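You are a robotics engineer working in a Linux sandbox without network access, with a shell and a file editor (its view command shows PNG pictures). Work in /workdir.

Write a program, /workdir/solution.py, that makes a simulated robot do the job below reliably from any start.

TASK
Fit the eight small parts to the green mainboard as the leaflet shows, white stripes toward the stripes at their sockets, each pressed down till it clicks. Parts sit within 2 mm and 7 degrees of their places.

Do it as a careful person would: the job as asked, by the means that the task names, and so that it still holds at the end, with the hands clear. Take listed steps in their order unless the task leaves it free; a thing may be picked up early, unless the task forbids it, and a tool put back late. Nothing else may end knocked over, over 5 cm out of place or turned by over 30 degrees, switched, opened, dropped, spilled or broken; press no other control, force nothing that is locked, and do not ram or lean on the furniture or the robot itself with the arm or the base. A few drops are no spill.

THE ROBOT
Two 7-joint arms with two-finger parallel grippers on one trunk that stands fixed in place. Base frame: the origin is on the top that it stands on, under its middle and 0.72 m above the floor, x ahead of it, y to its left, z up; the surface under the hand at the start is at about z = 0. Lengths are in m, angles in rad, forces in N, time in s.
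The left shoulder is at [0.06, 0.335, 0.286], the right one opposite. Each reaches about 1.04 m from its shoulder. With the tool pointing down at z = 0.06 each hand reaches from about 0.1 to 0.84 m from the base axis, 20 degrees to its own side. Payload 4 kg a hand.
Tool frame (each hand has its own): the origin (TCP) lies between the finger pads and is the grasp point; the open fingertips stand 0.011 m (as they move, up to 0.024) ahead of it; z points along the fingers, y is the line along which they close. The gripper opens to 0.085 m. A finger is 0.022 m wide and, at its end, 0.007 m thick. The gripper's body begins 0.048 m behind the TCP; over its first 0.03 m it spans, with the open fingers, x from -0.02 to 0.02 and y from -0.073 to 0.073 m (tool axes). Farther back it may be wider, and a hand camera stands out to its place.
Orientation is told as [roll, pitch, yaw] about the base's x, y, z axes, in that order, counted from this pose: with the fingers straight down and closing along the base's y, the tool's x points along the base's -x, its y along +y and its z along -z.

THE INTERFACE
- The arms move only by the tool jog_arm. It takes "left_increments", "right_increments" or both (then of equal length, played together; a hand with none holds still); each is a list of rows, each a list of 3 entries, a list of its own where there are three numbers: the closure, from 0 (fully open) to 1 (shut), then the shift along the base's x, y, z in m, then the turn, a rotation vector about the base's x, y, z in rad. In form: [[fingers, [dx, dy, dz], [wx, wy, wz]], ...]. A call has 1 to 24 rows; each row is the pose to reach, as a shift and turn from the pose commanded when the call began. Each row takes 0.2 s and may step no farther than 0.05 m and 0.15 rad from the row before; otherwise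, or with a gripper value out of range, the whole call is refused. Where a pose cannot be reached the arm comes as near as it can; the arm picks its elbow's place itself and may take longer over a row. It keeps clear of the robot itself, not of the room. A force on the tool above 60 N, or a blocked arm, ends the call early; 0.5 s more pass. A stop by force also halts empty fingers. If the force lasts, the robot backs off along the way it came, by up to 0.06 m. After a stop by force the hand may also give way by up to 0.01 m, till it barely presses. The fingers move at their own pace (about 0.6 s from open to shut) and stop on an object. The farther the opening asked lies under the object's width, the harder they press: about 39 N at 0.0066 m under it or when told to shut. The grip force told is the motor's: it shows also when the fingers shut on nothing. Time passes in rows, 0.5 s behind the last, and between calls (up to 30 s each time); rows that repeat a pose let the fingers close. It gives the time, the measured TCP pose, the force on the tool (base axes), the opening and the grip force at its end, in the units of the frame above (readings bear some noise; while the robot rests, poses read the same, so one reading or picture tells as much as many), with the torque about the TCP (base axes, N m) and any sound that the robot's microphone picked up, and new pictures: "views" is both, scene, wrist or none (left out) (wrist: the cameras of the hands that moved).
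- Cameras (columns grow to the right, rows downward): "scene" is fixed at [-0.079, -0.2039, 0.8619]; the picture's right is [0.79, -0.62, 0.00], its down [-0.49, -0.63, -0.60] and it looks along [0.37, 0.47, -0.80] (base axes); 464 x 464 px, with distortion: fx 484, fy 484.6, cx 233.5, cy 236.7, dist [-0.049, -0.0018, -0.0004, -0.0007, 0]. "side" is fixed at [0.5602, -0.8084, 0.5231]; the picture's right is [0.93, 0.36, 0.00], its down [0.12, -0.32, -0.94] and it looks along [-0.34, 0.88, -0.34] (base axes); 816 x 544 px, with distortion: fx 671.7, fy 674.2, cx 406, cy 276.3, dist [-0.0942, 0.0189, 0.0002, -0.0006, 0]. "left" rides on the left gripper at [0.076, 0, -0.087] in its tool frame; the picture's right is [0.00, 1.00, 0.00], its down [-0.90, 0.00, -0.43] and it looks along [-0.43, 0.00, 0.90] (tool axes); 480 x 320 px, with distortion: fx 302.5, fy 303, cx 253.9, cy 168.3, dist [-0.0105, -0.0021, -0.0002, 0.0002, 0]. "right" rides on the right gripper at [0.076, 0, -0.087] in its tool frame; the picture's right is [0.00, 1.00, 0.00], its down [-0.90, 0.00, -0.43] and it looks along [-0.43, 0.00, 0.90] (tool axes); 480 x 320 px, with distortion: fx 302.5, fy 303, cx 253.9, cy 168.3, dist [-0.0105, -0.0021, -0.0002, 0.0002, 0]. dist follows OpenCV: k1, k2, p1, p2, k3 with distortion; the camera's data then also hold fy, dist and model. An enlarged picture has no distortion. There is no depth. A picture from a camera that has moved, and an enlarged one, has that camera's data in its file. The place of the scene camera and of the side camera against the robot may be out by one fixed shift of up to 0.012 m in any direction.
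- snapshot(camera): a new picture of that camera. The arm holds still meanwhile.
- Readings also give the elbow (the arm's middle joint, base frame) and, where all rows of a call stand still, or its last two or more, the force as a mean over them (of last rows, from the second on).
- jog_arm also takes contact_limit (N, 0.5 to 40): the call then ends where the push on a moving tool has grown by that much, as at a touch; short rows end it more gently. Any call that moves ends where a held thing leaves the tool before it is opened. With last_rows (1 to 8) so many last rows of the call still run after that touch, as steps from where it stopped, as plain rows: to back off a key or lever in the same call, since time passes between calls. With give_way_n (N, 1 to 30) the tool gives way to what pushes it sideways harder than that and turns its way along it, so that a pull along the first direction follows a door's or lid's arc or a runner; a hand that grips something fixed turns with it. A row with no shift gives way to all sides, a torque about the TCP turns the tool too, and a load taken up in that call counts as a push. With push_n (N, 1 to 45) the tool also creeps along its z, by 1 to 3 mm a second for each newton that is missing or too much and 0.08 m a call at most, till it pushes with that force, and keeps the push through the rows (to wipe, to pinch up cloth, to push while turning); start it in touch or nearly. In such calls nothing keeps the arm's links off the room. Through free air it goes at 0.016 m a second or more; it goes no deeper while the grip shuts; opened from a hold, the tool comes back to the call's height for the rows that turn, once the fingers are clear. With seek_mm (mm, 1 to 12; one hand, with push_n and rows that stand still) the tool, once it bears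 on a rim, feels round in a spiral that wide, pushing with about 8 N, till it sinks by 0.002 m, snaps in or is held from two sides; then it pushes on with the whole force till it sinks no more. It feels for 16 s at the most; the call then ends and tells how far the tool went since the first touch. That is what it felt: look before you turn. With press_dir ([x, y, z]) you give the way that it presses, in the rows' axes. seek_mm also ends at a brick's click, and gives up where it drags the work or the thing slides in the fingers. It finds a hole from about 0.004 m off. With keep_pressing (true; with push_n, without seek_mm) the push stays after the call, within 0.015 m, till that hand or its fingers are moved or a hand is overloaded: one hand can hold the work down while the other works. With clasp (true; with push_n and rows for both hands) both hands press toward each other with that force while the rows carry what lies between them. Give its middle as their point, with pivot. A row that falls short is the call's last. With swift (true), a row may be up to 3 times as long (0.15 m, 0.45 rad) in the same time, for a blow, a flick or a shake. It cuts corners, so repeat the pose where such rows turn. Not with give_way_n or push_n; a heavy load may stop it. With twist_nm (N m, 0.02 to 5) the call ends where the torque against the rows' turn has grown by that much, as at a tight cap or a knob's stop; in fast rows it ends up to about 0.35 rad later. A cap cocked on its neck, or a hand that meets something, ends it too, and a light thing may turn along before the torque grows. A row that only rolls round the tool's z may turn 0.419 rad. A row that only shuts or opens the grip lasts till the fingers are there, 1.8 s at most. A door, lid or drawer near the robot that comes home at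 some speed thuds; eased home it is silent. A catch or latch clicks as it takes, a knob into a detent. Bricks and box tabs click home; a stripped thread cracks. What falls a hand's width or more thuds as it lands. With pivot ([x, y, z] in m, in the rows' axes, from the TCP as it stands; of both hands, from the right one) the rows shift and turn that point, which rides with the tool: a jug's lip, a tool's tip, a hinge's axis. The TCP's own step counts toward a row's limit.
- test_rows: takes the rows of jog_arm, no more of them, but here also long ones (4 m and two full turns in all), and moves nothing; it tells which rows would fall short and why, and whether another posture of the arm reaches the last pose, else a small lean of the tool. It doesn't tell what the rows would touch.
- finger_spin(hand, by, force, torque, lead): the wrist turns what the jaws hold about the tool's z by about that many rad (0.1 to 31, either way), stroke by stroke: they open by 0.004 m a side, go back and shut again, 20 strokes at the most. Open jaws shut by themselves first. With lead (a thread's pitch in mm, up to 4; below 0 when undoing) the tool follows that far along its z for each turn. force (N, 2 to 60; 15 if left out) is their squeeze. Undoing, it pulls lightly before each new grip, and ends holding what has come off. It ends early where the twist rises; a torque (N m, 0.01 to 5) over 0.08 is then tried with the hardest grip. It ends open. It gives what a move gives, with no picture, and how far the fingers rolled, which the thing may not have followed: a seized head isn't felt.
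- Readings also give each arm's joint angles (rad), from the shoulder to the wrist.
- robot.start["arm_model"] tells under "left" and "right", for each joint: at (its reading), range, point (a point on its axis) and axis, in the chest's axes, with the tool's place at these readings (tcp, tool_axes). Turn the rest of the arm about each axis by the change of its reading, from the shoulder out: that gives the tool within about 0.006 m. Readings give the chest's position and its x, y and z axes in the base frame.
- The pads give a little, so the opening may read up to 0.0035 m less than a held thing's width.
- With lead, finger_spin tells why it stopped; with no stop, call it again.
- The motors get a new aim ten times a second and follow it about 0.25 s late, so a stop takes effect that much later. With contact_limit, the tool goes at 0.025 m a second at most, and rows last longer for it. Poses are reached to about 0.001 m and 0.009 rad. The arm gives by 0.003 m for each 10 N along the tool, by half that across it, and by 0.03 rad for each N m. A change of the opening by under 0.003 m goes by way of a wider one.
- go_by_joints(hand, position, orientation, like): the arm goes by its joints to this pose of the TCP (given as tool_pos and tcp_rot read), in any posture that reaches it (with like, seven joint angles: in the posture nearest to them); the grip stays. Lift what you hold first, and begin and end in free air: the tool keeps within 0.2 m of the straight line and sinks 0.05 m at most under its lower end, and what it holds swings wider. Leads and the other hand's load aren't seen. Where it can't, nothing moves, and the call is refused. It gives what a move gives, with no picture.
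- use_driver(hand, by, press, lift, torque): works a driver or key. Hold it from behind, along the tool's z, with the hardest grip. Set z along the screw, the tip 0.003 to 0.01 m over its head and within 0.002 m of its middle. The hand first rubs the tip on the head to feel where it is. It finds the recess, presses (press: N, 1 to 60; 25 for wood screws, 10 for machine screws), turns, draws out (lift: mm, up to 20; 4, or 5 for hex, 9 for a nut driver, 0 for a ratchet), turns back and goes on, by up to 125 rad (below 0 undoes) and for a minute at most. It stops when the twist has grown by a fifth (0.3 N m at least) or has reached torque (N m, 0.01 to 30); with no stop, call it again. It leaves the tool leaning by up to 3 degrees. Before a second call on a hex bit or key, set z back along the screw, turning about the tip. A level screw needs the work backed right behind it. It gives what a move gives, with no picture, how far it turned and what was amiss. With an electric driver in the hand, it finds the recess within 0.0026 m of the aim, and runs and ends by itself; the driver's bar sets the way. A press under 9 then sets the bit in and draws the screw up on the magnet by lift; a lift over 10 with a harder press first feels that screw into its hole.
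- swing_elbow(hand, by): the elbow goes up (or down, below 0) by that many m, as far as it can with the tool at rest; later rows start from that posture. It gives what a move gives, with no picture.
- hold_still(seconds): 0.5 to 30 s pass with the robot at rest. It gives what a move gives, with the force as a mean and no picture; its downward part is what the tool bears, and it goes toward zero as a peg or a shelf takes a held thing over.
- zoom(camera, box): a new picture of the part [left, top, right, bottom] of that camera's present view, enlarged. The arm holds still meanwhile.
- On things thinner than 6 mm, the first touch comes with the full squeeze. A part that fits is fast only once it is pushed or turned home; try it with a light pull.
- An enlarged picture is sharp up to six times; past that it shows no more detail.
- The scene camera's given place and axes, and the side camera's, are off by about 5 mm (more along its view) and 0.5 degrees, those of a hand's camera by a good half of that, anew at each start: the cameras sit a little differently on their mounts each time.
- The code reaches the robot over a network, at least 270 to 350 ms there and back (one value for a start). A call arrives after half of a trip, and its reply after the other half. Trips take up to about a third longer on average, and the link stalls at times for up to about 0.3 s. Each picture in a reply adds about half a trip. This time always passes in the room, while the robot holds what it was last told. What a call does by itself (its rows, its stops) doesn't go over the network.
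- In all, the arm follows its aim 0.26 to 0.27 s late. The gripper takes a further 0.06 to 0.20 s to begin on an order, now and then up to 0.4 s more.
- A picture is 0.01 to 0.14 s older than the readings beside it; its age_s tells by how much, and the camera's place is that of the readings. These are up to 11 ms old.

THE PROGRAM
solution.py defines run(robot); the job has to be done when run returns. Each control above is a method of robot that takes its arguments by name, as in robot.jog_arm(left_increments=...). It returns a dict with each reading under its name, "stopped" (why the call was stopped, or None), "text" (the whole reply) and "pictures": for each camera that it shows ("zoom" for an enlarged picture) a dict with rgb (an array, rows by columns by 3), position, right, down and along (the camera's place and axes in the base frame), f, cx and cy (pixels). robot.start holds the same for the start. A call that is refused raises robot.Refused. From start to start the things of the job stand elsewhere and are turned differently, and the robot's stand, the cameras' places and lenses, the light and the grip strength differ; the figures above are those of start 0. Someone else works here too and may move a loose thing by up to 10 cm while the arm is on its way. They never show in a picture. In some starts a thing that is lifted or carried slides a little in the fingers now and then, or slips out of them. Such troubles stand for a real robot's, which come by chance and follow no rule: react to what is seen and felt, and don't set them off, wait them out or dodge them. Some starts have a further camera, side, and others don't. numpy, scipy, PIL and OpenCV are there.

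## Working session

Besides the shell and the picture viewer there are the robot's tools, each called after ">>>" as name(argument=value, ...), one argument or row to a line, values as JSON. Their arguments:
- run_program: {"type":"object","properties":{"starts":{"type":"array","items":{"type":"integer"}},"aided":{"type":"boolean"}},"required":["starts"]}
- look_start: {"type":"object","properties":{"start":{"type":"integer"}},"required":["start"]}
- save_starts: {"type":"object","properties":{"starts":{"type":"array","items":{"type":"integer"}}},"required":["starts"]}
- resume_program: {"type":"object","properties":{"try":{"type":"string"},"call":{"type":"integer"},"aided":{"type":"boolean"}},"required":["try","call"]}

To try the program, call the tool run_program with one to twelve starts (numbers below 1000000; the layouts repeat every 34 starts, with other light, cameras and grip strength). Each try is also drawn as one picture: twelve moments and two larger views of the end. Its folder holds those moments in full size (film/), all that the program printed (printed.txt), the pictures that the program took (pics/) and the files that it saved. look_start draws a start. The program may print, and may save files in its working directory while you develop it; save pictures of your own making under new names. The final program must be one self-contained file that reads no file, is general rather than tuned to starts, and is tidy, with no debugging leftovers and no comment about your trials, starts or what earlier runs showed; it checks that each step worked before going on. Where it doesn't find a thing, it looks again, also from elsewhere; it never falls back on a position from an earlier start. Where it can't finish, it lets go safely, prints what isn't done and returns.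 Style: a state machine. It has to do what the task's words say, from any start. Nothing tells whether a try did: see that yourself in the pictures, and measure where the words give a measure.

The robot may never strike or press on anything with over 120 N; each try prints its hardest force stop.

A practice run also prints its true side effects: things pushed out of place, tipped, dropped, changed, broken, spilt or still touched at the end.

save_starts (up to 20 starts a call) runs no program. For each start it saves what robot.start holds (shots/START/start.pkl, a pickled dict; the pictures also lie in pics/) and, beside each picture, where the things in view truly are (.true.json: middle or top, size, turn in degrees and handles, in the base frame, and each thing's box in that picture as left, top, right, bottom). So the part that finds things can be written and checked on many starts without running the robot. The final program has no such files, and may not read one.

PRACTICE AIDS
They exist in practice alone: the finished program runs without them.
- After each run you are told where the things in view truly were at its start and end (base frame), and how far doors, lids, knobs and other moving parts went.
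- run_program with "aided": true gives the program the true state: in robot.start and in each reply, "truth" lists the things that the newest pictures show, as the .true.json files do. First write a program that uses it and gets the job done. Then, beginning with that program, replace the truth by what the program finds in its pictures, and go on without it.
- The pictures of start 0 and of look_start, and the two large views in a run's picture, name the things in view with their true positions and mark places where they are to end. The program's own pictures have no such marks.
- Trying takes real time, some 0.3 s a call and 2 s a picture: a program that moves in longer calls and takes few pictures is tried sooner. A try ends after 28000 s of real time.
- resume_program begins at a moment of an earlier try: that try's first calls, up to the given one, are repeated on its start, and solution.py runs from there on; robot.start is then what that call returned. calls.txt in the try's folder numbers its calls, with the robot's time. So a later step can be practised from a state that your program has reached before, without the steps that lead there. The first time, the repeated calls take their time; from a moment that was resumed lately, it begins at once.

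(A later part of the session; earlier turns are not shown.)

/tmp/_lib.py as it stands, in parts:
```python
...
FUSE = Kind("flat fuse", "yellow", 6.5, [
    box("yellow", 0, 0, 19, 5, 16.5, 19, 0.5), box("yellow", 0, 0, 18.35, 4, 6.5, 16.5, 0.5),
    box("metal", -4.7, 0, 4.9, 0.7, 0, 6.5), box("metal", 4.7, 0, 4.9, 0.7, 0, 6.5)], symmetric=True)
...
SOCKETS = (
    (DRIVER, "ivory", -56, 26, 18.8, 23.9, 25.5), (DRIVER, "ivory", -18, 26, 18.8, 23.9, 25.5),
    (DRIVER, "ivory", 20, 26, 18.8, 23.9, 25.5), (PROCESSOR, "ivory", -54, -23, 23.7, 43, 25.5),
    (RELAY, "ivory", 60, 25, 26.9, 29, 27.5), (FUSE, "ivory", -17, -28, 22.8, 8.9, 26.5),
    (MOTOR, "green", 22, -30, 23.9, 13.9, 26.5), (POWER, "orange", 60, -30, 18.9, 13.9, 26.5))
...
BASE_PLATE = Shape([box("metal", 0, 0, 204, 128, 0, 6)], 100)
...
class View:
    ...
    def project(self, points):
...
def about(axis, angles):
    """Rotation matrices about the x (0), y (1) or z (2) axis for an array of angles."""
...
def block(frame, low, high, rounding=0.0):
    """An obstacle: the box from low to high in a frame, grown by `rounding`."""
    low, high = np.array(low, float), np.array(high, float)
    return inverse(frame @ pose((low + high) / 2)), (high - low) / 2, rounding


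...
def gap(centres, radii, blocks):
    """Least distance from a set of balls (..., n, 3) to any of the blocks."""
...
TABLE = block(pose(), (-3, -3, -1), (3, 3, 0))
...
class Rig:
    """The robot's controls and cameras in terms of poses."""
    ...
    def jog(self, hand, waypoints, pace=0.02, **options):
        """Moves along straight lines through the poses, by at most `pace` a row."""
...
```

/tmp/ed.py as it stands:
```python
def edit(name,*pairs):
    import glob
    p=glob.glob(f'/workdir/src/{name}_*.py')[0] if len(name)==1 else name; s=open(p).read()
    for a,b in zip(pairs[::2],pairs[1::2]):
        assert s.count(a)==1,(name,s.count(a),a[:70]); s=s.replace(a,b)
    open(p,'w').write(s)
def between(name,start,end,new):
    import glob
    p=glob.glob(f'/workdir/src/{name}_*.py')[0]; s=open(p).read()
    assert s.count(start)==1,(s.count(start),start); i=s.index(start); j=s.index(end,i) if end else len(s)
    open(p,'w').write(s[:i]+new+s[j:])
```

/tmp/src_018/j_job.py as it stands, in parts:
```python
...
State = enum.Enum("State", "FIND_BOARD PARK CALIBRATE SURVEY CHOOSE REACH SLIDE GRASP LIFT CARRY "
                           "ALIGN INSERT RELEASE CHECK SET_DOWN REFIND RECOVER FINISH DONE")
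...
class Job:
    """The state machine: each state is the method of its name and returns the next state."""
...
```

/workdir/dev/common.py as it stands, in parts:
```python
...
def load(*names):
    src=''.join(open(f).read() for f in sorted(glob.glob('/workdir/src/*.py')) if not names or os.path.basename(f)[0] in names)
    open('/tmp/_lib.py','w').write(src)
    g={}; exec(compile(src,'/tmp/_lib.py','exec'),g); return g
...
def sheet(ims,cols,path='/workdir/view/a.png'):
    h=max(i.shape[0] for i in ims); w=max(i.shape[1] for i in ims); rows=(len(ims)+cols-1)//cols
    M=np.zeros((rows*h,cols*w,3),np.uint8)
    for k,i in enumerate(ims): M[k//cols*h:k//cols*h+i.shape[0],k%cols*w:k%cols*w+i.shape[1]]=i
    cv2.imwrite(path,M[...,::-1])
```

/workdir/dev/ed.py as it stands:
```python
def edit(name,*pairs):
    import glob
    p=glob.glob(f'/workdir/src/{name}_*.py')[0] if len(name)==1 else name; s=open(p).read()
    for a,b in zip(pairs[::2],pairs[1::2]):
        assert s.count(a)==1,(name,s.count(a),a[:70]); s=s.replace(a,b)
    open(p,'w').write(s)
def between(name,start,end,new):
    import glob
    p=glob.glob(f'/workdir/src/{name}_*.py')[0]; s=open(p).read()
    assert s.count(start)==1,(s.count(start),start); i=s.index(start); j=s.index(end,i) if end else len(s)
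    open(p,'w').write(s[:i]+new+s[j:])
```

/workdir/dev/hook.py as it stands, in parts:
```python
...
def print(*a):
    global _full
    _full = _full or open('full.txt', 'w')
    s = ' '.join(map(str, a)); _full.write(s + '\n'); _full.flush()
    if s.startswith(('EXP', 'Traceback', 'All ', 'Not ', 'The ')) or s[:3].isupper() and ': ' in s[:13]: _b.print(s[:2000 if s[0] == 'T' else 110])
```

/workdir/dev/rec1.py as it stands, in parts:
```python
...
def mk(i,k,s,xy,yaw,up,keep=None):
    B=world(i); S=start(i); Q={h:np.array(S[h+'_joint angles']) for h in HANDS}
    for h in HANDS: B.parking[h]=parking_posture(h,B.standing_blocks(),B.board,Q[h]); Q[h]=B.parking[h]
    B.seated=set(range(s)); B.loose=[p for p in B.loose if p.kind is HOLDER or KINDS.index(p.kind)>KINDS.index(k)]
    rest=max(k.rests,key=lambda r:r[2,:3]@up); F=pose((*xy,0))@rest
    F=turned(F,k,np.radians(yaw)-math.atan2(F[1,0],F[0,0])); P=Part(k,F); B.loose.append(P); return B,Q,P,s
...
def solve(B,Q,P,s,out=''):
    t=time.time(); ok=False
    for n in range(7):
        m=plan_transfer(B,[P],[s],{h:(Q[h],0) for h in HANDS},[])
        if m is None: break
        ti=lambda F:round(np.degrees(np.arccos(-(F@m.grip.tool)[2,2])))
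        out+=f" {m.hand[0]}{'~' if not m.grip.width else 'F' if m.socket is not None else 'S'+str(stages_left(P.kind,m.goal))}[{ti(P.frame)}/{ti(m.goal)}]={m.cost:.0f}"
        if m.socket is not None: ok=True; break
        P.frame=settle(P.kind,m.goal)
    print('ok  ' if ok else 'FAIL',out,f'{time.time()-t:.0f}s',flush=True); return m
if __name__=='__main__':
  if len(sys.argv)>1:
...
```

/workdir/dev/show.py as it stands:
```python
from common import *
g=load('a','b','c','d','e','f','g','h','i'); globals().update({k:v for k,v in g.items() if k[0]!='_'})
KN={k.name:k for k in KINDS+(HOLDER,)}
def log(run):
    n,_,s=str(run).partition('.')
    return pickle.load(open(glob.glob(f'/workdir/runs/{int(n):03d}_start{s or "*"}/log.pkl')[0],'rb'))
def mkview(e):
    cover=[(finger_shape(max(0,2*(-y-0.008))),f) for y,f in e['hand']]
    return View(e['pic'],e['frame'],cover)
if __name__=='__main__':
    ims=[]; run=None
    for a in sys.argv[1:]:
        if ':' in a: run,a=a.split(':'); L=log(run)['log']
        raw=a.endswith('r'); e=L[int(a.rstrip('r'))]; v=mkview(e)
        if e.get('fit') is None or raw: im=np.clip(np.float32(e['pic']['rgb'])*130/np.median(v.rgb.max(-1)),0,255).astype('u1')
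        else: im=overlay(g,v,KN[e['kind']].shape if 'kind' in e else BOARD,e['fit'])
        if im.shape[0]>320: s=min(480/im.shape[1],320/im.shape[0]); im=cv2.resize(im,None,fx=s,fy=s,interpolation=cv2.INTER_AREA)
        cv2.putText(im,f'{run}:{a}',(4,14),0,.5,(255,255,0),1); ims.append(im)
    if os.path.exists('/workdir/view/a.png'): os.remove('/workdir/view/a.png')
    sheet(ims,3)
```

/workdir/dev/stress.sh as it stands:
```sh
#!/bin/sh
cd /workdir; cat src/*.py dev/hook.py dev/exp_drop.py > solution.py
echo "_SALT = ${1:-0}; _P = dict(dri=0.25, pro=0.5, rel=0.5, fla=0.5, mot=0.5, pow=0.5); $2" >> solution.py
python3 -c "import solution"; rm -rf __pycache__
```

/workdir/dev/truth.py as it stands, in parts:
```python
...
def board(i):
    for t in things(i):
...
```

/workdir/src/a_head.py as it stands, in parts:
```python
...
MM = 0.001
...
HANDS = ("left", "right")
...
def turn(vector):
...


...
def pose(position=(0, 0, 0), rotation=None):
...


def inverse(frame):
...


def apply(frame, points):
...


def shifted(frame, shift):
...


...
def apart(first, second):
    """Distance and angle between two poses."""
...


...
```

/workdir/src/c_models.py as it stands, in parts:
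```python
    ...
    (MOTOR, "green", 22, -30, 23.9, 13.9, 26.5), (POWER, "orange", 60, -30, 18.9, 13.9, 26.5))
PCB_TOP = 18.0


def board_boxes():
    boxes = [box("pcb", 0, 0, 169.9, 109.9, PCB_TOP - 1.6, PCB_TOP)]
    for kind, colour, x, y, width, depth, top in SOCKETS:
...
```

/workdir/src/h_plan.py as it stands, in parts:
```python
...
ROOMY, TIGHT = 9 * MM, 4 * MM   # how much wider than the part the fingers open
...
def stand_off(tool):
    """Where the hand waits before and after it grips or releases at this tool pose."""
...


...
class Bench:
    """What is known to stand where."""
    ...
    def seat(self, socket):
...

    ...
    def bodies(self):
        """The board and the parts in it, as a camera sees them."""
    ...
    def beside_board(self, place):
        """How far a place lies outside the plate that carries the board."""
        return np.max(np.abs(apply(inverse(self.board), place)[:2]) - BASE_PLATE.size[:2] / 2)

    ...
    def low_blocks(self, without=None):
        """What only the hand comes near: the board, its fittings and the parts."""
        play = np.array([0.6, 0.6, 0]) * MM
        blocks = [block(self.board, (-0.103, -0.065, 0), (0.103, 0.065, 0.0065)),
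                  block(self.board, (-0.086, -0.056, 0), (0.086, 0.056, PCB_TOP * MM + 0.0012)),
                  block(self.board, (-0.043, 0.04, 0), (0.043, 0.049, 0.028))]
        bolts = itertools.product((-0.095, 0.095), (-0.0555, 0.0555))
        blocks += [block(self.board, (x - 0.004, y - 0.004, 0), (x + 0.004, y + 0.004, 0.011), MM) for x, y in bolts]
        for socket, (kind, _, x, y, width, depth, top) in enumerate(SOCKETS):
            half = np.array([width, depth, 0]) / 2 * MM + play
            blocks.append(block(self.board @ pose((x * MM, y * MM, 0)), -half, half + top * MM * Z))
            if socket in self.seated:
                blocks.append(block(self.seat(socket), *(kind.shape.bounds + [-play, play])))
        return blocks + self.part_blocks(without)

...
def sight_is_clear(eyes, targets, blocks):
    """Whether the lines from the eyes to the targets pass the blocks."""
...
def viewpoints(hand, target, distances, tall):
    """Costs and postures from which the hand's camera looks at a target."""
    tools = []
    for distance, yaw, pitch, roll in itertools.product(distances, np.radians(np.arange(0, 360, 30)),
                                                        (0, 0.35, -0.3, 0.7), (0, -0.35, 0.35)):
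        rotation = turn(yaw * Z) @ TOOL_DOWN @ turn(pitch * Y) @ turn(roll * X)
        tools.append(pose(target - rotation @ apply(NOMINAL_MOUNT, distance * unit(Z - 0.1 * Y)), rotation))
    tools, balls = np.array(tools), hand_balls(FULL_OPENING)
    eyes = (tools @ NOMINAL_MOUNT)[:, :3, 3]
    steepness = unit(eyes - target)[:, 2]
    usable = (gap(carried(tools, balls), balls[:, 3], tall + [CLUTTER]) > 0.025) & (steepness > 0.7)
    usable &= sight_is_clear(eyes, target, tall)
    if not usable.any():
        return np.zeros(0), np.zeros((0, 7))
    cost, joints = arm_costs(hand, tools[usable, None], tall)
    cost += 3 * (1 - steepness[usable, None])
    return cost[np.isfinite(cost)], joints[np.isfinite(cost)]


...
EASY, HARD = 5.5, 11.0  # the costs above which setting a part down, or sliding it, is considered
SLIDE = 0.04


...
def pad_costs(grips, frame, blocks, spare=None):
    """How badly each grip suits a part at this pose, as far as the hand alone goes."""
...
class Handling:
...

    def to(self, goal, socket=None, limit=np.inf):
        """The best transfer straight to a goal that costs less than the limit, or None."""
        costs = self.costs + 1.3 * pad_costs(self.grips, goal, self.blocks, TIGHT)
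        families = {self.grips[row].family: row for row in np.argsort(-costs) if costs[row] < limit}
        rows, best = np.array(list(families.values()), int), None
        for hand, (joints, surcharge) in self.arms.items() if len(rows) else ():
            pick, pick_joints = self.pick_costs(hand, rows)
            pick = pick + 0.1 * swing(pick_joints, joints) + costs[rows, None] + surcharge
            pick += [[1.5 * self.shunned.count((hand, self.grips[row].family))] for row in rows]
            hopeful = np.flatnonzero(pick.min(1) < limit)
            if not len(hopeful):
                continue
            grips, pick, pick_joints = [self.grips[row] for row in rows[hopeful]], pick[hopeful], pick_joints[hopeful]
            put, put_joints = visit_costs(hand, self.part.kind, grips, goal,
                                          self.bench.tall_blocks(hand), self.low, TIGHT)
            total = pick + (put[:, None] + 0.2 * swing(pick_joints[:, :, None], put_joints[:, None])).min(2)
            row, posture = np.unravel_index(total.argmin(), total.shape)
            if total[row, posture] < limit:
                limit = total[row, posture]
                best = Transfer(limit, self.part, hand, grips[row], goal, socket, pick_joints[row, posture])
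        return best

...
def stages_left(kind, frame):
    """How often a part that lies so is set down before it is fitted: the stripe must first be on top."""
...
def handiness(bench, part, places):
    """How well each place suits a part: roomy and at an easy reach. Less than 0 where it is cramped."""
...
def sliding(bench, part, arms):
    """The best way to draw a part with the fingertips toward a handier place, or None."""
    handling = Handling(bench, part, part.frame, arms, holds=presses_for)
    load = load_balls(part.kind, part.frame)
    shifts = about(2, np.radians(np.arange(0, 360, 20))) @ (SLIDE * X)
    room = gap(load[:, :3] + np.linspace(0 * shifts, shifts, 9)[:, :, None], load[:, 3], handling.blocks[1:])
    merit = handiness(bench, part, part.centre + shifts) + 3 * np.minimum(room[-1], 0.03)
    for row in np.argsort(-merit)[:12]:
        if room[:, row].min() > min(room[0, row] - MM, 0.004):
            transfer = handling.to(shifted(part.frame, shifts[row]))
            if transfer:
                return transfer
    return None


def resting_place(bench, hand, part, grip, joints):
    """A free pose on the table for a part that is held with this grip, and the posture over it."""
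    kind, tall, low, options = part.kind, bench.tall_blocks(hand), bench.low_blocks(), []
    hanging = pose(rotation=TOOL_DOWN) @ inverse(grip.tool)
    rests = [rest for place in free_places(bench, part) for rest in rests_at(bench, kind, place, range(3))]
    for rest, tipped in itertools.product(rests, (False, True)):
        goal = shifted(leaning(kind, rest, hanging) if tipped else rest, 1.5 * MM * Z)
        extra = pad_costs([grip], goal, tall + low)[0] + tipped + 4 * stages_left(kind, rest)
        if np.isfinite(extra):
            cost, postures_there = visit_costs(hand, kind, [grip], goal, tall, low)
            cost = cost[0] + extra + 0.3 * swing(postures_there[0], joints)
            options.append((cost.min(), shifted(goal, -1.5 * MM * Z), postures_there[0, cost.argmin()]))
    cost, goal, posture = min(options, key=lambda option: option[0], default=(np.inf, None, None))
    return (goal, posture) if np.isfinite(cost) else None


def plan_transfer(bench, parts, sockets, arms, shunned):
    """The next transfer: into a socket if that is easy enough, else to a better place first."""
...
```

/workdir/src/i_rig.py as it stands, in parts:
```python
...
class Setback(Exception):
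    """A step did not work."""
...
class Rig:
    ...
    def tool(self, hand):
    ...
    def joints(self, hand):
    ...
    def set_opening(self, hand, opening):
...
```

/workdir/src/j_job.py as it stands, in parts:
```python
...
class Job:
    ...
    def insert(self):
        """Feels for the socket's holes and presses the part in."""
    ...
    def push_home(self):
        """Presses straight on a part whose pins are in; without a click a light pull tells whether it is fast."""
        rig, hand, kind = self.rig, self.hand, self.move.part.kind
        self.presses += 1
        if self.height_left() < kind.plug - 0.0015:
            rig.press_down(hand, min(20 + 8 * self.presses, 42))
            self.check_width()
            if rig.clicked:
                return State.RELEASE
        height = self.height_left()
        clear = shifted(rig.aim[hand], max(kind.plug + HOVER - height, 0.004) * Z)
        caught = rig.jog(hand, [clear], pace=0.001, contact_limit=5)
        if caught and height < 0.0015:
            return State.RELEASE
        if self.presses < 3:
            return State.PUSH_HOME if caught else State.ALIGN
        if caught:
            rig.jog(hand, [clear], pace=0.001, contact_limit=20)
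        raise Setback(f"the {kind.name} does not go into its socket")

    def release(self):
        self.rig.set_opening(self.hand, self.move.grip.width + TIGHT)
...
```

```bash
cd /workdir; export OMP_NUM_THREADS=1 OPENBLAS_NUM_THREADS=1; python3 - <<'E'
import sys; sys.path.insert(0,'dev')
from ed import *
edit('h','usable &= sight_is_clear(eyes, target, tall)','usable &= sight_is_clear(eyes, target + 0.005 * Z, tall)',
'''        return np.max(np.abs(apply(inverse(self.board), place)[:2]) - BASE_PLATE.size[:2] / 2)''',
'''        return np.max(np.abs(apply(inverse(self.board), place)[..., :2]) - BASE_PLATE.size[:2] / 2, axis=-1)''',
'SLIDE = 0.04\n','SLIDES = (0.04, 0.022, 0.01)\n')
between('h','    shifts = about(2, np.radians(np.arange(0, 360, 20))) @ (SLIDE * X)','def resting_place','''    shifts = np.concatenate([about(2, np.radians(np.arange(0, 360, 15))) @ (length * X) for length in SLIDES])
    room = gap(load[:, :3] + np.linspace(0 * shifts, shifts, 9)[:, :, None], load[:, 3], handling.blocks[1:])
    merit = (handiness(bench, part, part.centre + shifts) + 3 * np.minimum(room[-1], 0.03)
             + 2 * np.minimum(bench.beside_board(part.centre + shifts), 0) + 2 * np.linalg.norm(shifts, axis=1))
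    rows = [row for row in np.argsort(-merit) if room[:, row].min() > min(room[0, row] - MM, 0.004)]
    return next(filter(None, (handling.to(shifted(part.frame, shifts[row])) for row in rows[:25])), None)


''')
edit('j','''        if caught and height < 0.0015:
            return State.RELEASE
        if self.presses < 3:
            return State.PUSH_HOME if caught else State.ALIGN
        if caught:
            rig.jog(hand, [clear], pace=0.001, contact_limit=20)
''','''        if caught:
            return State.RELEASE if height < 0.0015 or self.presses >= 3 else State.PUSH_HOME
        if self.presses < 3:
            return State.ALIGN
''')
E
cat > dev/rec2.py <<'E'
# offline: parts that lie on the board
from rec1 import *
def solids(B): return [TABLE]+[block(f,l,h) for s,f in B.bodies() for l,h in zip(s.low,s.high)]
def drop(B,k,F):
    S=solids(B); pts=np.vstack([k.rough.points,k.shape.corners]); F=shifted(F,Z*(0.06-apply(F,pts)[:,2].min()))
    zs=np.arange(0,-0.0601,-0.0002); gp=gap(apply(F,pts)+zs[:,None,None]*Z,0,S); j=np.argmax(gp<0.0001); F=shifted(F,zs[j]*Z)
    P=apply(F,pts); touch=P[gap(P[:,None],0,S)<0.0006][:,:2]; c=apply(F,k.middle)[:2]
    ang=np.sort(np.arctan2(*(touch-c).T[::-1])); stable=len(ang)>2 and np.diff(np.r_[ang,ang[0]+2*np.pi]).max()<np.pi+0.5
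    return F,stable
def case2(seed):
    R=np.random.default_rng(seed); i=int(R.integers(34)); s=int(R.choice([1,2,3,4,5,5,5,6,7])); k=SOCKETS[s][0]
    B,Q,P,s=mk(i,k,s,(0,0),0,Z)
    while True:
        rest=k.rests[0] if k is FUSE else k.rests[int(R.integers(len(k.rests)))]
        c=B.seat(s)[:3,3]+R.normal(0,.035,3); F,st=drop(B,k,pose(c*(1,1,0),turn(R.uniform(0,6.283)*Z))@rest)
        if st and 0.004<apply(F,k.shape.corners)[:,2].min()<0.03: break
    P.frame=F; return i,B,Q,P,s
if __name__=='__main__':
  for seed in range(int(sys.argv[1]),int(sys.argv[2])):
    i,B,Q,P,s=case2(seed); t=time.time(); ok=False
    out=f'{seed} L{i} {P.kind.name[:3]} {(apply(inverse(B.board),P.centre)*1000).round()} up{P.frame[2,:3].round(1)}'.replace('  ',' ')
    for n in range(6):
        m=plan_transfer(B,[P],[s],{h:(Q[h],0) for h in HANDS},[])
        if m is None: break
        out+=f" {m.hand[0]}{'~%d'%(1000*apart(m.goal,P.frame)[0]) if not m.grip.width else 'F' if m.socket is not None else 'S'+str(stages_left(P.kind,m.goal))}={m.cost:.0f}"
        if m.grip.width: ok=True; break
        P.frame=drop(B,P.kind,m.goal)[0]
    print('ok  ' if ok else 'FAIL',out,f'{time.time()-t:.0f}s',flush=True)
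E
(timeout 550 python3 dev/rec2.py 0 20 > /tmp/o1 2>&1 & timeout 550 python3 dev/rec2.py 20 40 > /tmp/o2 2>&1; wait); cat /tmp/o1 /tmp/o2
```

```text
ok   0 L28 fla [-78. -69.  8.] up[0. 1. 0.] rS0=10 1s
ok   1 L16 fla [-29.  1. 20.] up[0. 1. 0.] r~40=3 r~39=2 r~40=2 r~40=1 rS0=8 7s
ok   2 L28 pro [-81. -34. 38.] up[ 0. -0.9 0.3] lS0=4 4s
ok   3 L27 dri [-35. 12. 33.] up[ 1. 0. -0.] lS0=7 5s
ok   4 L24 pow [ 55. -52. 26.] up[-1. 0. 0.] rS1=10 6s
ok   5 L22 mot [ 49. -49. 25.] up[0. 1. 0.] lS0=7 3s
ok   6 L15 fla [-20. -57. 20.] up[0. 1. 0.] rS0=11 4s
ok   7 L32 fla [ 27. -36. 29.] up[0. 1. 0.] rS0=8 2s
ok   8 L24 pro [-84. -25. 28.] up[-0. 0. -1.] lS1=12 5s
ok   9 L14 mot [ 35. -33. 33.] up[0. 1. 0.] rS0=7 2s
ok   10 L26 pow [ 72. -59. 25.] up[ 0. -1. 0.] lS0=5 6s
ok   11 L4 dri [-2. 55. 26.] up[ 1. 0. -0.] r~39=0 lS0=7 5s
ok   12 L20 pro [-79.  3. 28.] up[-0. 0. -1.] lS1=11 12s
ok   13 L30 mot [ 3. -54. 29.] up[ 0. -0. -1.] rS1=10 17s
ok   14 L5 mot [ 4. -29. 37.] up[1. 0. 0.] lS0=5 4s
ok   15 L31 fla [-24. -47. 20.] up[0. 1. 0.] r~40=1 rS0=9 3s
ok   16 L18 fla [-22. -53. 20.] up[0. 1. 0.] r~40=1 lF=5 6s
ok   17 L25 mot [ 10. -51. 25.] up[ 0. -1. 0.] rS0=6 2s
ok   18 L30 rel [59. 26. 39.] up[1. 0. 0.] rS0=5 5s
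ok   19 L20 rel [17. -0. 32.] up[0. 1. 0.] lS0=6 8s
ok   20 L30 pro [-75. -52. 28.] up[-1.  0. -0.1] rS1=12 4s
ok   21 L10 mot [ 5. -14. 28.] up[-1. 0. 0.] lS0=5 8s
ok   22 L26 rel [-4. -8. 31.] up[-1. 0. 0.] lS0=5 7s
ok   23 L1 fla [-15. -20. 29.] up[0. 1. 0.] rS0=8 2s
ok   24 L13 pro [-9. -2. 38.] up[ 0. -0.9 0.3] rS0=6 7s
ok   25 L17 dri [100.  7. 18.] up[-0. 0. -1.] lS1=11 23s
ok   26 L29 fla [-14. -43. 20.] up[0. 1. 0.] r~39=0 r~39=1 rS0=8 5s
ok   27 L0 fla [13. -5. 20.] up[0. 1. 0.] r~40=1 r~40=1 lF=5 2s
ok   28 L22 mot [ 63. -30. 37.] up[ 0. -0. -1.] lS1=9 21s
ok   29 L31 dri [-12. 20. 36.] up[ 0. -1. -0.2] lS0=6 4s
ok   30 L3 pro [-102. -56.  27.] up[ 0. -1. -0.1] rS0=4 7s
ok   31 L18 pow [94. -9. 14.] up[1. 0. 0.] rS1=11 15s
ok   32 L29 dri [-78.  7. 30.] up[0. 0. 1.] rF=1 1s
ok   33 L29 rel [24. 1. 32.] up[0. 1. 0.] lS0=4 2s
ok   34 L2 dri [-19. 51. 30.] up[-0. 0. -1.] rS1=11 8s
ok   35 L3 rel [-13. -47. 35.] up[ 0. -0. -1.] lS1=9 27s
ok   36 L13 dri [28. 17. 33.] up[ 1. 0. -0.] lS0=6 3s
FAIL 37 L5 fla [-28. 48. 20.] up[0. 1. 0.] 0s
ok   38 L8 fla [-23. -46. 20.] up[0. 1. 0.] r~39=1 rS0=9 2s
ok   39 L33 fla [-18. -44. 20.] up[0. 1. 0.] l~39=1 lS0=9 2s
```

```bash
cd /workdir; export OMP_NUM_THREADS=1 OPENBLAS_NUM_THREADS=1; python3 - <<'E'
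import sys; sys.path.insert(0,'dev')
from ed import *
edit('h','''    def to(self, goal, socket=None, limit=np.inf):
        """The best transfer straight to a goal that costs less than the limit, or None."""
        costs = self.costs + 1.3 * pad_costs(self.grips, goal, self.blocks, TIGHT)
''','''    def to(self, goal, socket=None, limit=np.inf, via=()):
        """The best transfer straight to a goal, by way of the poses `via`, that costs less than the limit, or None."""
        costs = self.costs + 1.3 * np.max([pad_costs(self.grips, frame, self.blocks, TIGHT)
                                           for frame in (*via, goal)], axis=0)
''','''    return next(filter(None, (handling.to(shifted(part.frame, shifts[row])) for row in rows[:25])), None)
''','''    for row in rows[:25]:
        *via, goal = [shifted(part.frame, share * shifts[row]) for share in (0.25, 0.5, 0.75, 1)]
        transfer = handling.to(goal, via=via)
        if transfer:
            return transfer
    return None
''')
E
cat > /tmp/p.py <<'E'
import sys; sys.path.insert(0,'/workdir/dev')
from show import *
L=log('18.8'); B=Bench(); B.board=L['board']; ims=[]
for n in (135,160,171,148,144,145):
    e=L['log'][n]; v=mkview(e); im=e['pic']['rgb'].copy()
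    for x in (-.038,0,.038):
        for z in (0.018,0.028):
          for a in np.arange(0,6.28,.4): cv2.circle(im,tuple(v.project(apply(B.board,(x+.0045*np.cos(a),.0445+.0045*np.sin(a),z))).astype(int).tolist()),1,(255,0,0) if z>.02 else (255,255,0),-1)
    ims.append(im)
sheet(ims,3)
E
python3 /tmp/p.py
```

```text
(no output)
```

View /workdir/view/a.png

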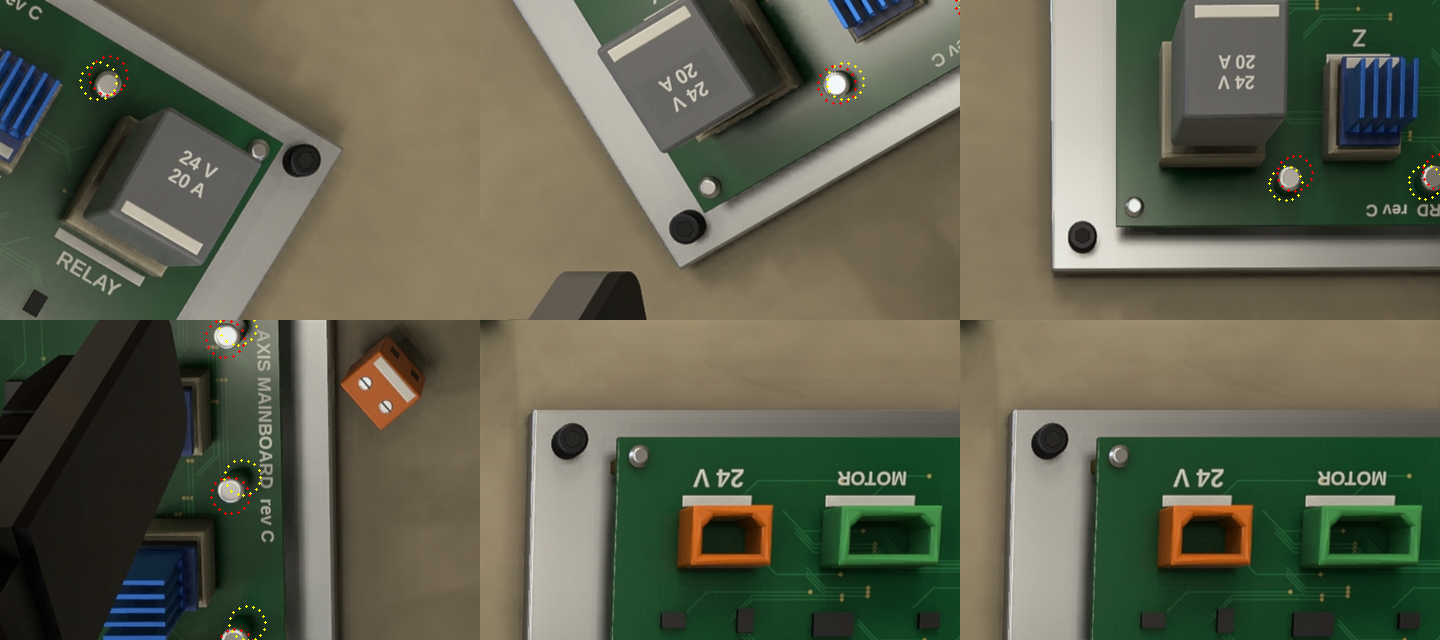

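```bash
cd /workdir; export OMP_NUM_THREADS=1 OPENBLAS_NUM_THREADS=1; python3 - <<'E'
import sys; sys.path.insert(0,'dev')
from ed import *
edit('h','''PCB_TOP * MM + 0.0012)),
                  block(self.board, (-0.043, 0.04, 0), (0.043, 0.049, 0.028))]
        bolts = itertools.product((-0.095, 0.095), (-0.0555, 0.0555))
        blocks += [block(self.board, (x - 0.004, y - 0.004, 0), (x + 0.004, y + 0.004, 0.011), MM) for x, y in bolts]
''','''PCB_TOP * MM + 0.0012))]
        blocks += [block(self.board @ pose((x * MM, y * MM, 0)), (-0.003, -0.003, 0), (0.003, 0.003, top * MM), 2 * MM)
                   for x, y, top in STUDS]
''')
edit('c','''PCB_TOP = 18.0
''','''PCB_TOP = 18.0

# The capacitors and the plate's bolts: x, y, top.
STUDS = [(x, 44, 25) for x in (-38, 0, 38)] + [(x, y, 10) for x in (-95, 95) for y in (-55.5, 55.5)]
''')
E
cat > dev/exp_drop.py <<'E'


# ======== practice only: lets parts fall on the way
_carry = Job.carry; _insert = Job.insert
_dropped = set(); _rng = None; _late = False; _MIX = (0.3, 0.35)
def _let_go(self, why):
    r, h, move = self.rig, self.hand, self.move
    print(f"EXP drop {move.part.kind.name} {why} at {(r.tool(h)[:3,3]*1000).round()} over board {self.bench.beside_board(r.tool(h)[:3,3]) < 0}")
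    r.set_opening(h, move.grip.width + 0.004); r.set_opening(h, 0)
    raise Setback("induced drop")
def _insert_drop(self):
    global _late
    if not _late: return _insert(self)
    _late = False; r, h = self.rig, self.hand
    r.jog(h, [shifted(r.aim[h], (_rng.normal(0, .002), _rng.normal(0, .002), _rng.uniform(0.008, 0.02)))])
    r.set_opening(h, self.move.grip.width + 0.004); r.jog(h, [stand_off(r.aim[h])]); _let_go(self, 'hover')
def _carry_drop(self):
    global _rng, _late
    rig, hand, move = self.rig, self.hand, self.move
    _rng = _rng or np.random.default_rng(int(abs(self.bench.board[0, 3]) * 1e7) + _SALT)
    key = len(self.bench.seated)
    if key in _dropped or move.socket is None: return _carry(self)
    _dropped.add(key)
    if _rng.random() > _P[move.part.kind.name[:3]]: return _carry(self)
    u = _rng.random()
    if u < _MIX[0]:
        _late = True; return _carry(self)
    share = _rng.uniform(0.85, 1) if u < sum(_MIX) else _rng.uniform(0.0, 1)
    follow = Rig.follow
    def part_way(r, h, path):
        nodes = [r.joints(h)] + list(path); x = share * (len(nodes) - 1); n = min(int(x), len(nodes) - 2)
        follow(r, h, nodes[1:n + 1] + [nodes[n] + (x - n) * (nodes[n + 1] - nodes[n])])
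        _let_go(self, f'share {share:.2f}')
    Rig.follow = part_way
    try: return _carry(self)
    finally: Rig.follow = follow
Job.carry = _carry_drop; Job.insert = _insert_drop
E
(python3 dev/plan0.py $(seq 0 16) > /tmp/o1 2>&1 & python3 dev/plan0.py $(seq 17 33) > /tmp/o2 2>&1; wait); cat /tmp/o1 /tmp/o2 | grep -c . ; cat /tmp/o1 /tmp/o2 | grep '!\|Error' | cut -c1-300; cat /tmp/o1 /tmp/o2 | grep -o "...:.[xyz~]" | cut -c1-3,6 | sort | uniq -c | tr '\n' ' '; dev/stress.sh 1 "_P = dict(dri=0.2, pro=0.4, rel=0.4, fla=0.6, mot=0.4, pow=0.4)"
```

```text
34
     86 drix      18 driy      52 flax       3 fla~      29 motx       5 moty      27 powx       8 powy      29 prox       6 proy      24 relx      10 rely 
```

>>> run_program(
  starts=[6,7,10,11,14,15,17,21],
)

```text
start 6: the program ran to its end; ended at 1027 s after 359 calls; force stops 0; side effects: none; picture: runs/019_start6/film.png
truly, at the start (base frame, m): driver module middle [0.228, 0.526, 0.012], turned 106.0 degrees; driver module middle [0.289, 0.406, 0.012], turned 68.0 degrees; driver module middle [0.368, 0.432, 0.012], turned -33.0 degrees; processor module middle [0.224, 0.42, 0.01], turned -87.0 degrees; plug-in relay middle [0.335, 0.242, 0.017], turned 12.0 degrees; flat fuse middle [0.128, 0.241, 0.002], turned 86.0 degrees; motor connector middle [0.42, 0.107, 0.011], turned 112.0 degrees; power connector middle [0.329, -0.01, 0.011], turned -24.0 degrees; thumb nut middle [0.305, -0.134, 0.022], turned -90.0 degrees; ring roller middle [0.251, -0.122, 0.019], turned -90.0 degrees; mainboard leaflet middle [0.571, 0.213, 0.133], turned -88.0 degrees; thumb nut middle [0.305, -0.186, 0.022], turned -90.0 degrees; ring roller middle [0.213, -0.122, 0.019], turned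 -90.0 degrees; ring roller middle [0.251, -0.16, 0.019], turned -90.0 degrees; peg holder middle [0.265, -0.16, 0.008], turned -90.0 degrees; ring roller middle [0.213, -0.16, 0.019], turned -90.0 degrees
truly, at the end (base frame, m): driver module middle [0.281, 0.223, 0.031], turned -90.0 degrees; driver module middle [0.281, 0.261, 0.031], turned -90.0 degrees; driver module middle [0.281, 0.185, 0.031], turned -90.0 degrees; processor module middle [0.232, 0.259, 0.03], turned -90.0 degrees; plug-in relay middle [0.28, 0.145, 0.036], turned -90.0 degrees; flat fuse middle [0.227, 0.222, 0.03], turned 90.0 degrees; motor connector middle [0.225, 0.183, 0.03], turned -90.0 degrees; power connector middle [0.225, 0.145, 0.03], turned -90.0 degrees
CARRY: a move was stopped: stopped (right hand): the held thing left the tool; the commanded pose is now the m
ALIGN: the motor connector has left its place in the fingers
All eight parts are fitted.

start 7: the program ran to its end; ended at 913 s after 332 calls; force stops 0; side effects: none; picture: runs/019_start7/film.png
truly, at the start (base frame, m): driver module middle [0.318, 0.144, 0.012], turned -95.0 degrees; driver module middle [0.272, 0.346, 0.012], turned -166.0 degrees; driver module middle [0.322, 0.213, 0.012], turned 55.0 degrees; processor module middle [0.352, 0.447, 0.01], turned 46.0 degrees; plug-in relay middle [0.168, -0.009, 0.017], turned -43.0 degrees; flat fuse middle [0.234, 0.448, 0.002], turned -51.0 degrees; motor connector middle [0.107, 0.219, 0.011], turned -13.0 degrees; power connector middle [0.216, 0.023, 0.011], turned 143.0 degrees; mainboard leaflet middle [0.507, 0.174, 0.133], turned -83.0 degrees; thumb nut middle [0.255, -0.184, 0.022], turned -90.0 degrees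; ring roller middle [0.201, -0.172, 0.019], turned -90.0 degrees; ring roller middle [0.163, -0.172, 0.019], turned -90.0 degrees; peg holder middle [0.215, -0.21, 0.008], turned -90.0 degrees; fuse holder middle [0.17, 0.305, 0.007], turned -90.0 degrees
truly, at the end (base frame, m): driver module middle [0.231, 0.173, 0.031], turned -90.0 degrees; driver module middle [0.231, 0.135, 0.031], turned -90.0 degrees; driver module middle [0.231, 0.211, 0.031], turned -90.0 degrees; processor module middle [0.182, 0.209, 0.03], turned -90.0 degrees; plug-in relay middle [0.23, 0.095, 0.036], turned -90.0 degrees; flat fuse middle [0.177, 0.172, 0.029], turned 90.0 degrees; motor connector middle [0.175, 0.133, 0.03], turned -90.0 degrees; power connector middle [0.175, 0.095, 0.03], turned -90.0 degrees
EXP drop driver module share 0.31 at [274. 277. 121.] over board False
CARRY: induced drop
EXP drop flat fuse share 0.86 at [227. 173. 127.] over board True
CARRY: induced drop
All eight parts are fitted.

start 10: the program ran to its end; ended at 1789 s after 569 calls; force stops 0; side effects: none; picture: runs/019_start10/film.png
truly, at the start (base frame, m): driver module middle [0.223, 0.309, 0.012], turned 144.0 degrees; driver module middle [0.102, 0.033, 0.012], turned -171.0 degrees; driver module middle [0.351, -0.048, 0.012], turned -136.0 degrees; processor module middle [0.332, 0.15, 0.01], turned 165.0 degrees; plug-in relay middle [0.217, -0.191, 0.017], turned -62.0 degrees; flat fuse middle [0.274, 0.282, 0.002], turned 11.0 degrees; motor connector middle [0.126, -0.02, 0.011], turned -162.0 degrees; power connector middle [0.229, 0.166, 0.011], turned 119.0 degrees; mainboard leaflet middle [0.496, 0.156, 0.133], turned -93.0 degrees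; thumb nut middle [0.255, -0.284, 0.022], turned -90.0 degrees; fuse holder middle [0.17, 0.205, 0.007], turned -90.0 degrees; ring roller middle [0.201, -0.272, 0.019], turned -90.0 degrees; thumb nut middle [0.255, -0.336, 0.022], turned -90.0 degrees; ring roller middle [0.163, -0.272, 0.019], turned -90.0 degrees; ring roller middle [0.201, -0.31, 0.019], turned -90.0 degrees; peg holder middle [0.215, -0.31, 0.008], turned -90.0 degrees
truly, at the end (base frame, m): driver module middle [0.231, 0.111, 0.031], turned -90.0 degrees; driver module middle [0.231, 0.035, 0.031], turned -90.0 degrees; driver module middle [0.231, 0.073, 0.031], turned -90.0 degrees; processor module middle [0.182, 0.109, 0.03], turned -90.0 degrees; plug-in relay middle [0.231, -0.005, 0.037], turned -90.0 degrees; flat fuse middle [0.177, 0.072, 0.03], turned 90.0 degrees; motor connector middle [0.175, 0.033, 0.03], turned -90.0 degrees; power connector middle [0.175, -0.005, 0.03], turned -91.0 degrees
ALIGN: the hand was stopped on its way to the socket
ALIGN: the driver module has left its place in the fingers
CARRY: there is no free route
LIFT: the driver module seems to be the other way round
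EXP drop relay share 0.55 at [235. -92. 126.] over board False
CARRY: induced drop
EXP drop flat fuse share 0.38 at [192. 218. 129.] over board False
CARRY: induced drop
EXP drop power connector share 0.76 at [189.  41. 131.] over board True
CARRY: induced drop
All eight parts are fitted.

start 11: the program ran to its end; ended at 1805 s after 455 calls; force stops 0; side effects: none; picture: runs/019_start11/film.png
truly, at the start (base frame, m): driver module middle [0.298, 0.199, 0.012], turned -43.0 degrees; driver module middle [0.319, 0.359, 0.012], turned 13.0 degrees; driver module middle [0.184, 0.365, 0.012], turned -162.0 degrees; processor module middle [0.338, 0.283, 0.01], turned 5.0 degrees; plug-in relay middle [0.252, -0.166, 0.017], turned -97.0 degrees; flat fuse middle [0.282, 0.311, 0.002], turned 55.0 degrees; motor connector middle [0.07, 0.123, 0.011], turned -51.0 degrees; power connector middle [0.326, 0.161, 0.011], turned 35.0 degrees; mainboard leaflet middle [0.502, -0.023, 0.133], turned -87.0 degrees; fuse holder middle [0.17, 0.205, 0.007], turned -90.0 degrees; thumb nut middle [0.255, -0.284, 0.022], turned -90.0 degrees
truly, at the end (base frame, m): driver module middle [0.231, 0.111, 0.031], turned -90.0 degrees; driver module middle [0.231, 0.073, 0.031], turned -90.0 degrees; driver module middle [0.231, 0.035, 0.031], turned -90.0 degrees; processor module middle [0.182, 0.109, 0.03], turned -90.0 degrees; plug-in relay middle [0.23, -0.005, 0.036], turned -90.0 degrees; flat fuse middle [0.177, 0.072, 0.029], turned -90.0 degrees; motor connector middle [0.175, 0.033, 0.03], turned -90.0 degrees; power connector middle [0.175, -0.005, 0.03], turned -90.0 degrees
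EXP drop relay share 0.91 at [254. -20. 132.] over board True
CARRY: induced drop
REACH: the relay is no longer where it was
REACH: the relay is no longer where it was
All eight parts are fitted.

start 14: the program ran to its end; ended at 1137 s after 391 calls; force stops 0; side effects: none; picture: runs/019_start14/film.png
truly, at the start (base frame, m): driver module middle [0.371, 0.259, 0.012], turned 38.0 degrees; driver module middle [0.274, 0.386, 0.012], turned -67.0 degrees; driver module middle [0.145, 0.276, 0.012], turned -81.0 degrees; processor module middle [0.195, 0.467, 0.01], turned 27.0 degrees; plug-in relay middle [0.339, 0.17, 0.017], turned 60.0 degrees; flat fuse middle [0.204, 0.057, 0.002], turned -81.0 degrees; motor connector middle [0.33, 0.355, 0.011], turned -54.0 degrees; power connector middle [0.27, 0.032, 0.011], turned -18.0 degrees; fuse holder middle [0.22, 0.355, 0.007], turned -90.0 degrees; mainboard leaflet middle [0.546, 0.151, 0.133], turned -85.0 degrees; thumb nut middle [0.305, -0.134, 0.022], turned -90.0 degrees; ring roller middle [0.251, -0.122, 0.019], turned -90.0 degrees; thumb nut middle [0.305, -0.186, 0.022], turned -90.0 degrees; ring roller middle [0.213, -0.122, 0.019], turned -90.0 degrees; ring roller middle [0.251, -0.16, 0.019], turned -90.0 degrees; peg holder middle [0.265, -0.16, 0.008], turned -90.0 degrees
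truly, at the end (base frame, m): driver module middle [0.281, 0.223, 0.031], turned -89.0 degrees; driver module middle [0.281, 0.185, 0.032], turned -90.0 degrees; driver module middle [0.281, 0.261, 0.031], turned -89.0 degrees; processor module middle [0.232, 0.259, 0.03], turned -90.0 degrees; plug-in relay middle [0.28, 0.145, 0.036], turned -90.0 degrees; flat fuse middle [0.227, 0.222, 0.029], turned -90.0 degrees; motor connector middle [0.225, 0.183, 0.03], turned -90.0 degrees; power connector middle [0.225, 0.145, 0.03], turned -90.0 degrees
GRASP: the fingers did not close on the driver module as planned
REACH: the driver module is no longer where it was
EXP drop processor module hover at [227. 212. 146.] over board True
INSERT: induced drop
EXP drop motor connector share 0.99 at [210. 186. 129.] over board True
CARRY: induced drop
All eight parts are fitted.

start 15: the program ran to its end; ended at 985 s after 331 calls; force stops 0; side effects: none; picture: runs/019_start15/film.png
truly, at the start (base frame, m): driver module middle [0.241, 0.45, 0.012], turned 2.0 degrees; driver module middle [0.316, 0.469, 0.012], turned -8.0 degrees; driver module middle [0.317, 0.559, 0.012], turned 168.0 degrees; processor module middle [0.39, 0.394, 0.01], turned 29.0 degrees; plug-in relay middle [0.26, 0.016, 0.017], turned -12.0 degrees; flat fuse middle [0.386, 0.502, 0.002], turned 66.0 degrees; motor connector middle [0.254, 0.094, 0.011], turned -103.0 degrees; power connector middle [0.093, 0.186, 0.011], turned 173.0 degrees; thumb nut middle [0.355, -0.084, 0.022], turned -90.0 degrees; ring roller middle [0.301, -0.072, 0.019], turned -90.0 degrees; ring roller middle [0.263, -0.072, 0.019], turned -90.0 degrees; thumb nut middle [0.355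, -0.136, 0.022], turned -90.0 degrees; ring roller middle [0.301, -0.11, 0.019], turned -90.0 degrees; peg holder middle [0.315, -0.11, 0.008], turned -90.0 degrees; ring roller middle [0.263, -0.11, 0.019], turned -90.0 degrees; ring roller middle [0.301, -0.148, 0.019], turned -90.0 degrees
truly, at the end (base frame, m): driver module middle [0.331, 0.273, 0.031], turned -89.0 degrees; driver module middle [0.331, 0.311, 0.031], turned -90.0 degrees; driver module middle [0.331, 0.235, 0.031], turned -90.0 degrees; processor module middle [0.282, 0.309, 0.03], turned -90.0 degrees; plug-in relay middle [0.33, 0.195, 0.036], turned -90.0 degrees; flat fuse middle [0.277, 0.272, 0.03], turned -90.0 degrees; motor connector middle [0.275, 0.233, 0.03], turned -90.0 degrees; power connector middle [0.275, 0.195, 0.03], turned -90.0 degrees
EXP drop processor module share 0.86 at [309. 311. 127.] over board True
CARRY: induced drop
ALIGN: the part sits so that the fingers would meet the board's fittings
All eight parts are fitted.

start 17: the program ran to its end; ended at 1546 s after 554 calls; force stops 0; side effects: none; picture: runs/019_start17/film.png
truly, at the start (base frame, m): driver module middle [0.155, 0.329, 0.012], turned -178.0 degrees; driver module middle [0.2, 0.408, 0.012], turned 89.0 degrees; driver module middle [0.384, 0.31, 0.012], turned -143.0 degrees; processor module middle [0.114, 0.16, 0.01], turned 130.0 degrees; plug-in relay middle [0.412, -0.009, 0.017], turned 112.0 degrees; flat fuse middle [0.328, 0.477, 0.002], turned 15.0 degrees; motor connector middle [0.386, 0.239, 0.011], turned -94.0 degrees; power connector middle [0.125, 0.275, 0.011], turned -22.0 degrees; mainboard leaflet middle [0.52, 0.243, 0.133],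 turned -88.0 degrees; thumb nut middle [0.305, -0.134, 0.022], turned -90.0 degrees; ring roller middle [0.251, -0.122, 0.019], turned -90.0 degrees; thumb nut middle [0.305, -0.186, 0.022], turned -90.0 degrees; ring roller middle [0.213, -0.122, 0.019], turned -90.0 degrees; ring roller middle [0.251, -0.16, 0.019], turned -90.0 degrees; peg holder middle [0.265, -0.16, 0.008], turned -90.0 degrees; ring roller middle [0.213, -0.16, 0.019], turned -90.0 degrees
truly, at the end (base frame, m): driver module middle [0.281, 0.185, 0.031], turned -91.0 degrees; driver module middle [0.281, 0.223, 0.031], turned -90.0 degrees; driver module middle [0.281, 0.261, 0.031], turned -90.0 degrees; processor module middle [0.232, 0.259, 0.03], turned -90.0 degrees; plug-in relay middle [0.28, 0.145, 0.036], turned -90.0 degrees; flat fuse middle [0.227, 0.222, 0.03], turned 90.0 degrees; motor connector middle [0.225, 0.183, 0.03], turned -90.0 degrees; power connector middle [0.225, 0.145, 0.03], turned -89.0 degrees
EXP drop driver module hover at [290. 260. 158.] over board True
INSERT: induced drop
CARRY: a move was stopped: stopped (right hand): the held thing left the tool; the commanded pose is now the m
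GRASP: the fingers did not close on the processor module as planned
REACH: the processor module is no longer where it was
EXP drop flat fuse share 0.33 at [270. 394. 112.] over board False
CARRY: induced drop
GRASP: the fingers came down on something
SET_DOWN: the flat fuse has left its place in the fingers
CARRY: a move was stopped: stopped (right hand): the held thing left the tool; the commanded pose is now the m
All eight parts are fitted.

start 21: the program ran to its end; ended at 1094 s after 398 calls; force stops 0; side effects: none; picture: runs/019_start21/film.png
truly, at the start (base frame, m): driver module middle [0.215, 0.232, 0.012], turned -39.0 degrees; driver module middle [0.111, 0.091, 0.012], turned 38.0 degrees; driver module middle [0.215, -0.136, 0.012], turned 103.0 degrees; processor module middle [0.258, 0.283, 0.01], turned -175.0 degrees; plug-in relay middle [0.026, -0.197, 0.017], turned 12.0 degrees; flat fuse middle [0.331, 0.065, 0.002], turned 164.0 degrees; motor connector middle [0.212, -0.104, 0.011], turned -176.0 degrees; power connector middle [0.338, -0.107, 0.011], turned -144.0 degrees; mainboard leaflet middle [0.48, 0.146, 0.133], turned -87.0 degrees; reducer leaflet middle [0.529, -0.475, 0.133], turned -90.0 degrees; thumb nut middle [0.255, -0.284, 0.022], turned -90.0 degrees; thumb nut middle [0.255, -0.336, 0.022], turned -90.0 degrees; ring roller middle [0.201, -0.272, 0.019], turned -90.0 degrees; peg holder middle [0.215, -0.31, 0.008], turned -90.0 degrees; ring roller middle [0.201, -0.31, 0.019], turned -90.0 degrees; ring roller middle [0.201, -0.348, 0.019], turned -90.0 degrees
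truly, at the end (base frame, m): driver module middle [0.231, 0.111, 0.031], turned -90.0 degrees; driver module middle [0.231, 0.073, 0.031], turned -90.0 degrees; driver module middle [0.231, 0.035, 0.031], turned -90.0 degrees; processor module middle [0.182, 0.109, 0.03], turned -90.0 degrees; plug-in relay middle [0.23, -0.005, 0.036], turned -90.0 degrees; flat fuse middle [0.177, 0.072, 0.029], turned -90.0 degrees; motor connector middle [0.175, 0.033, 0.03], turned -90.0 degrees; power connector middle [0.175, -0.005, 0.03], turned -90.0 degrees
EXP drop driver module hover at [211.  35. 156.] over board True
INSERT: induced drop
REACH: the driver module is no longer where it was
SURVEY: no driver module was found
EXP drop relay hover at [243.  -6. 152.] over board True
INSERT: induced drop
All eight parts are fitted.
```

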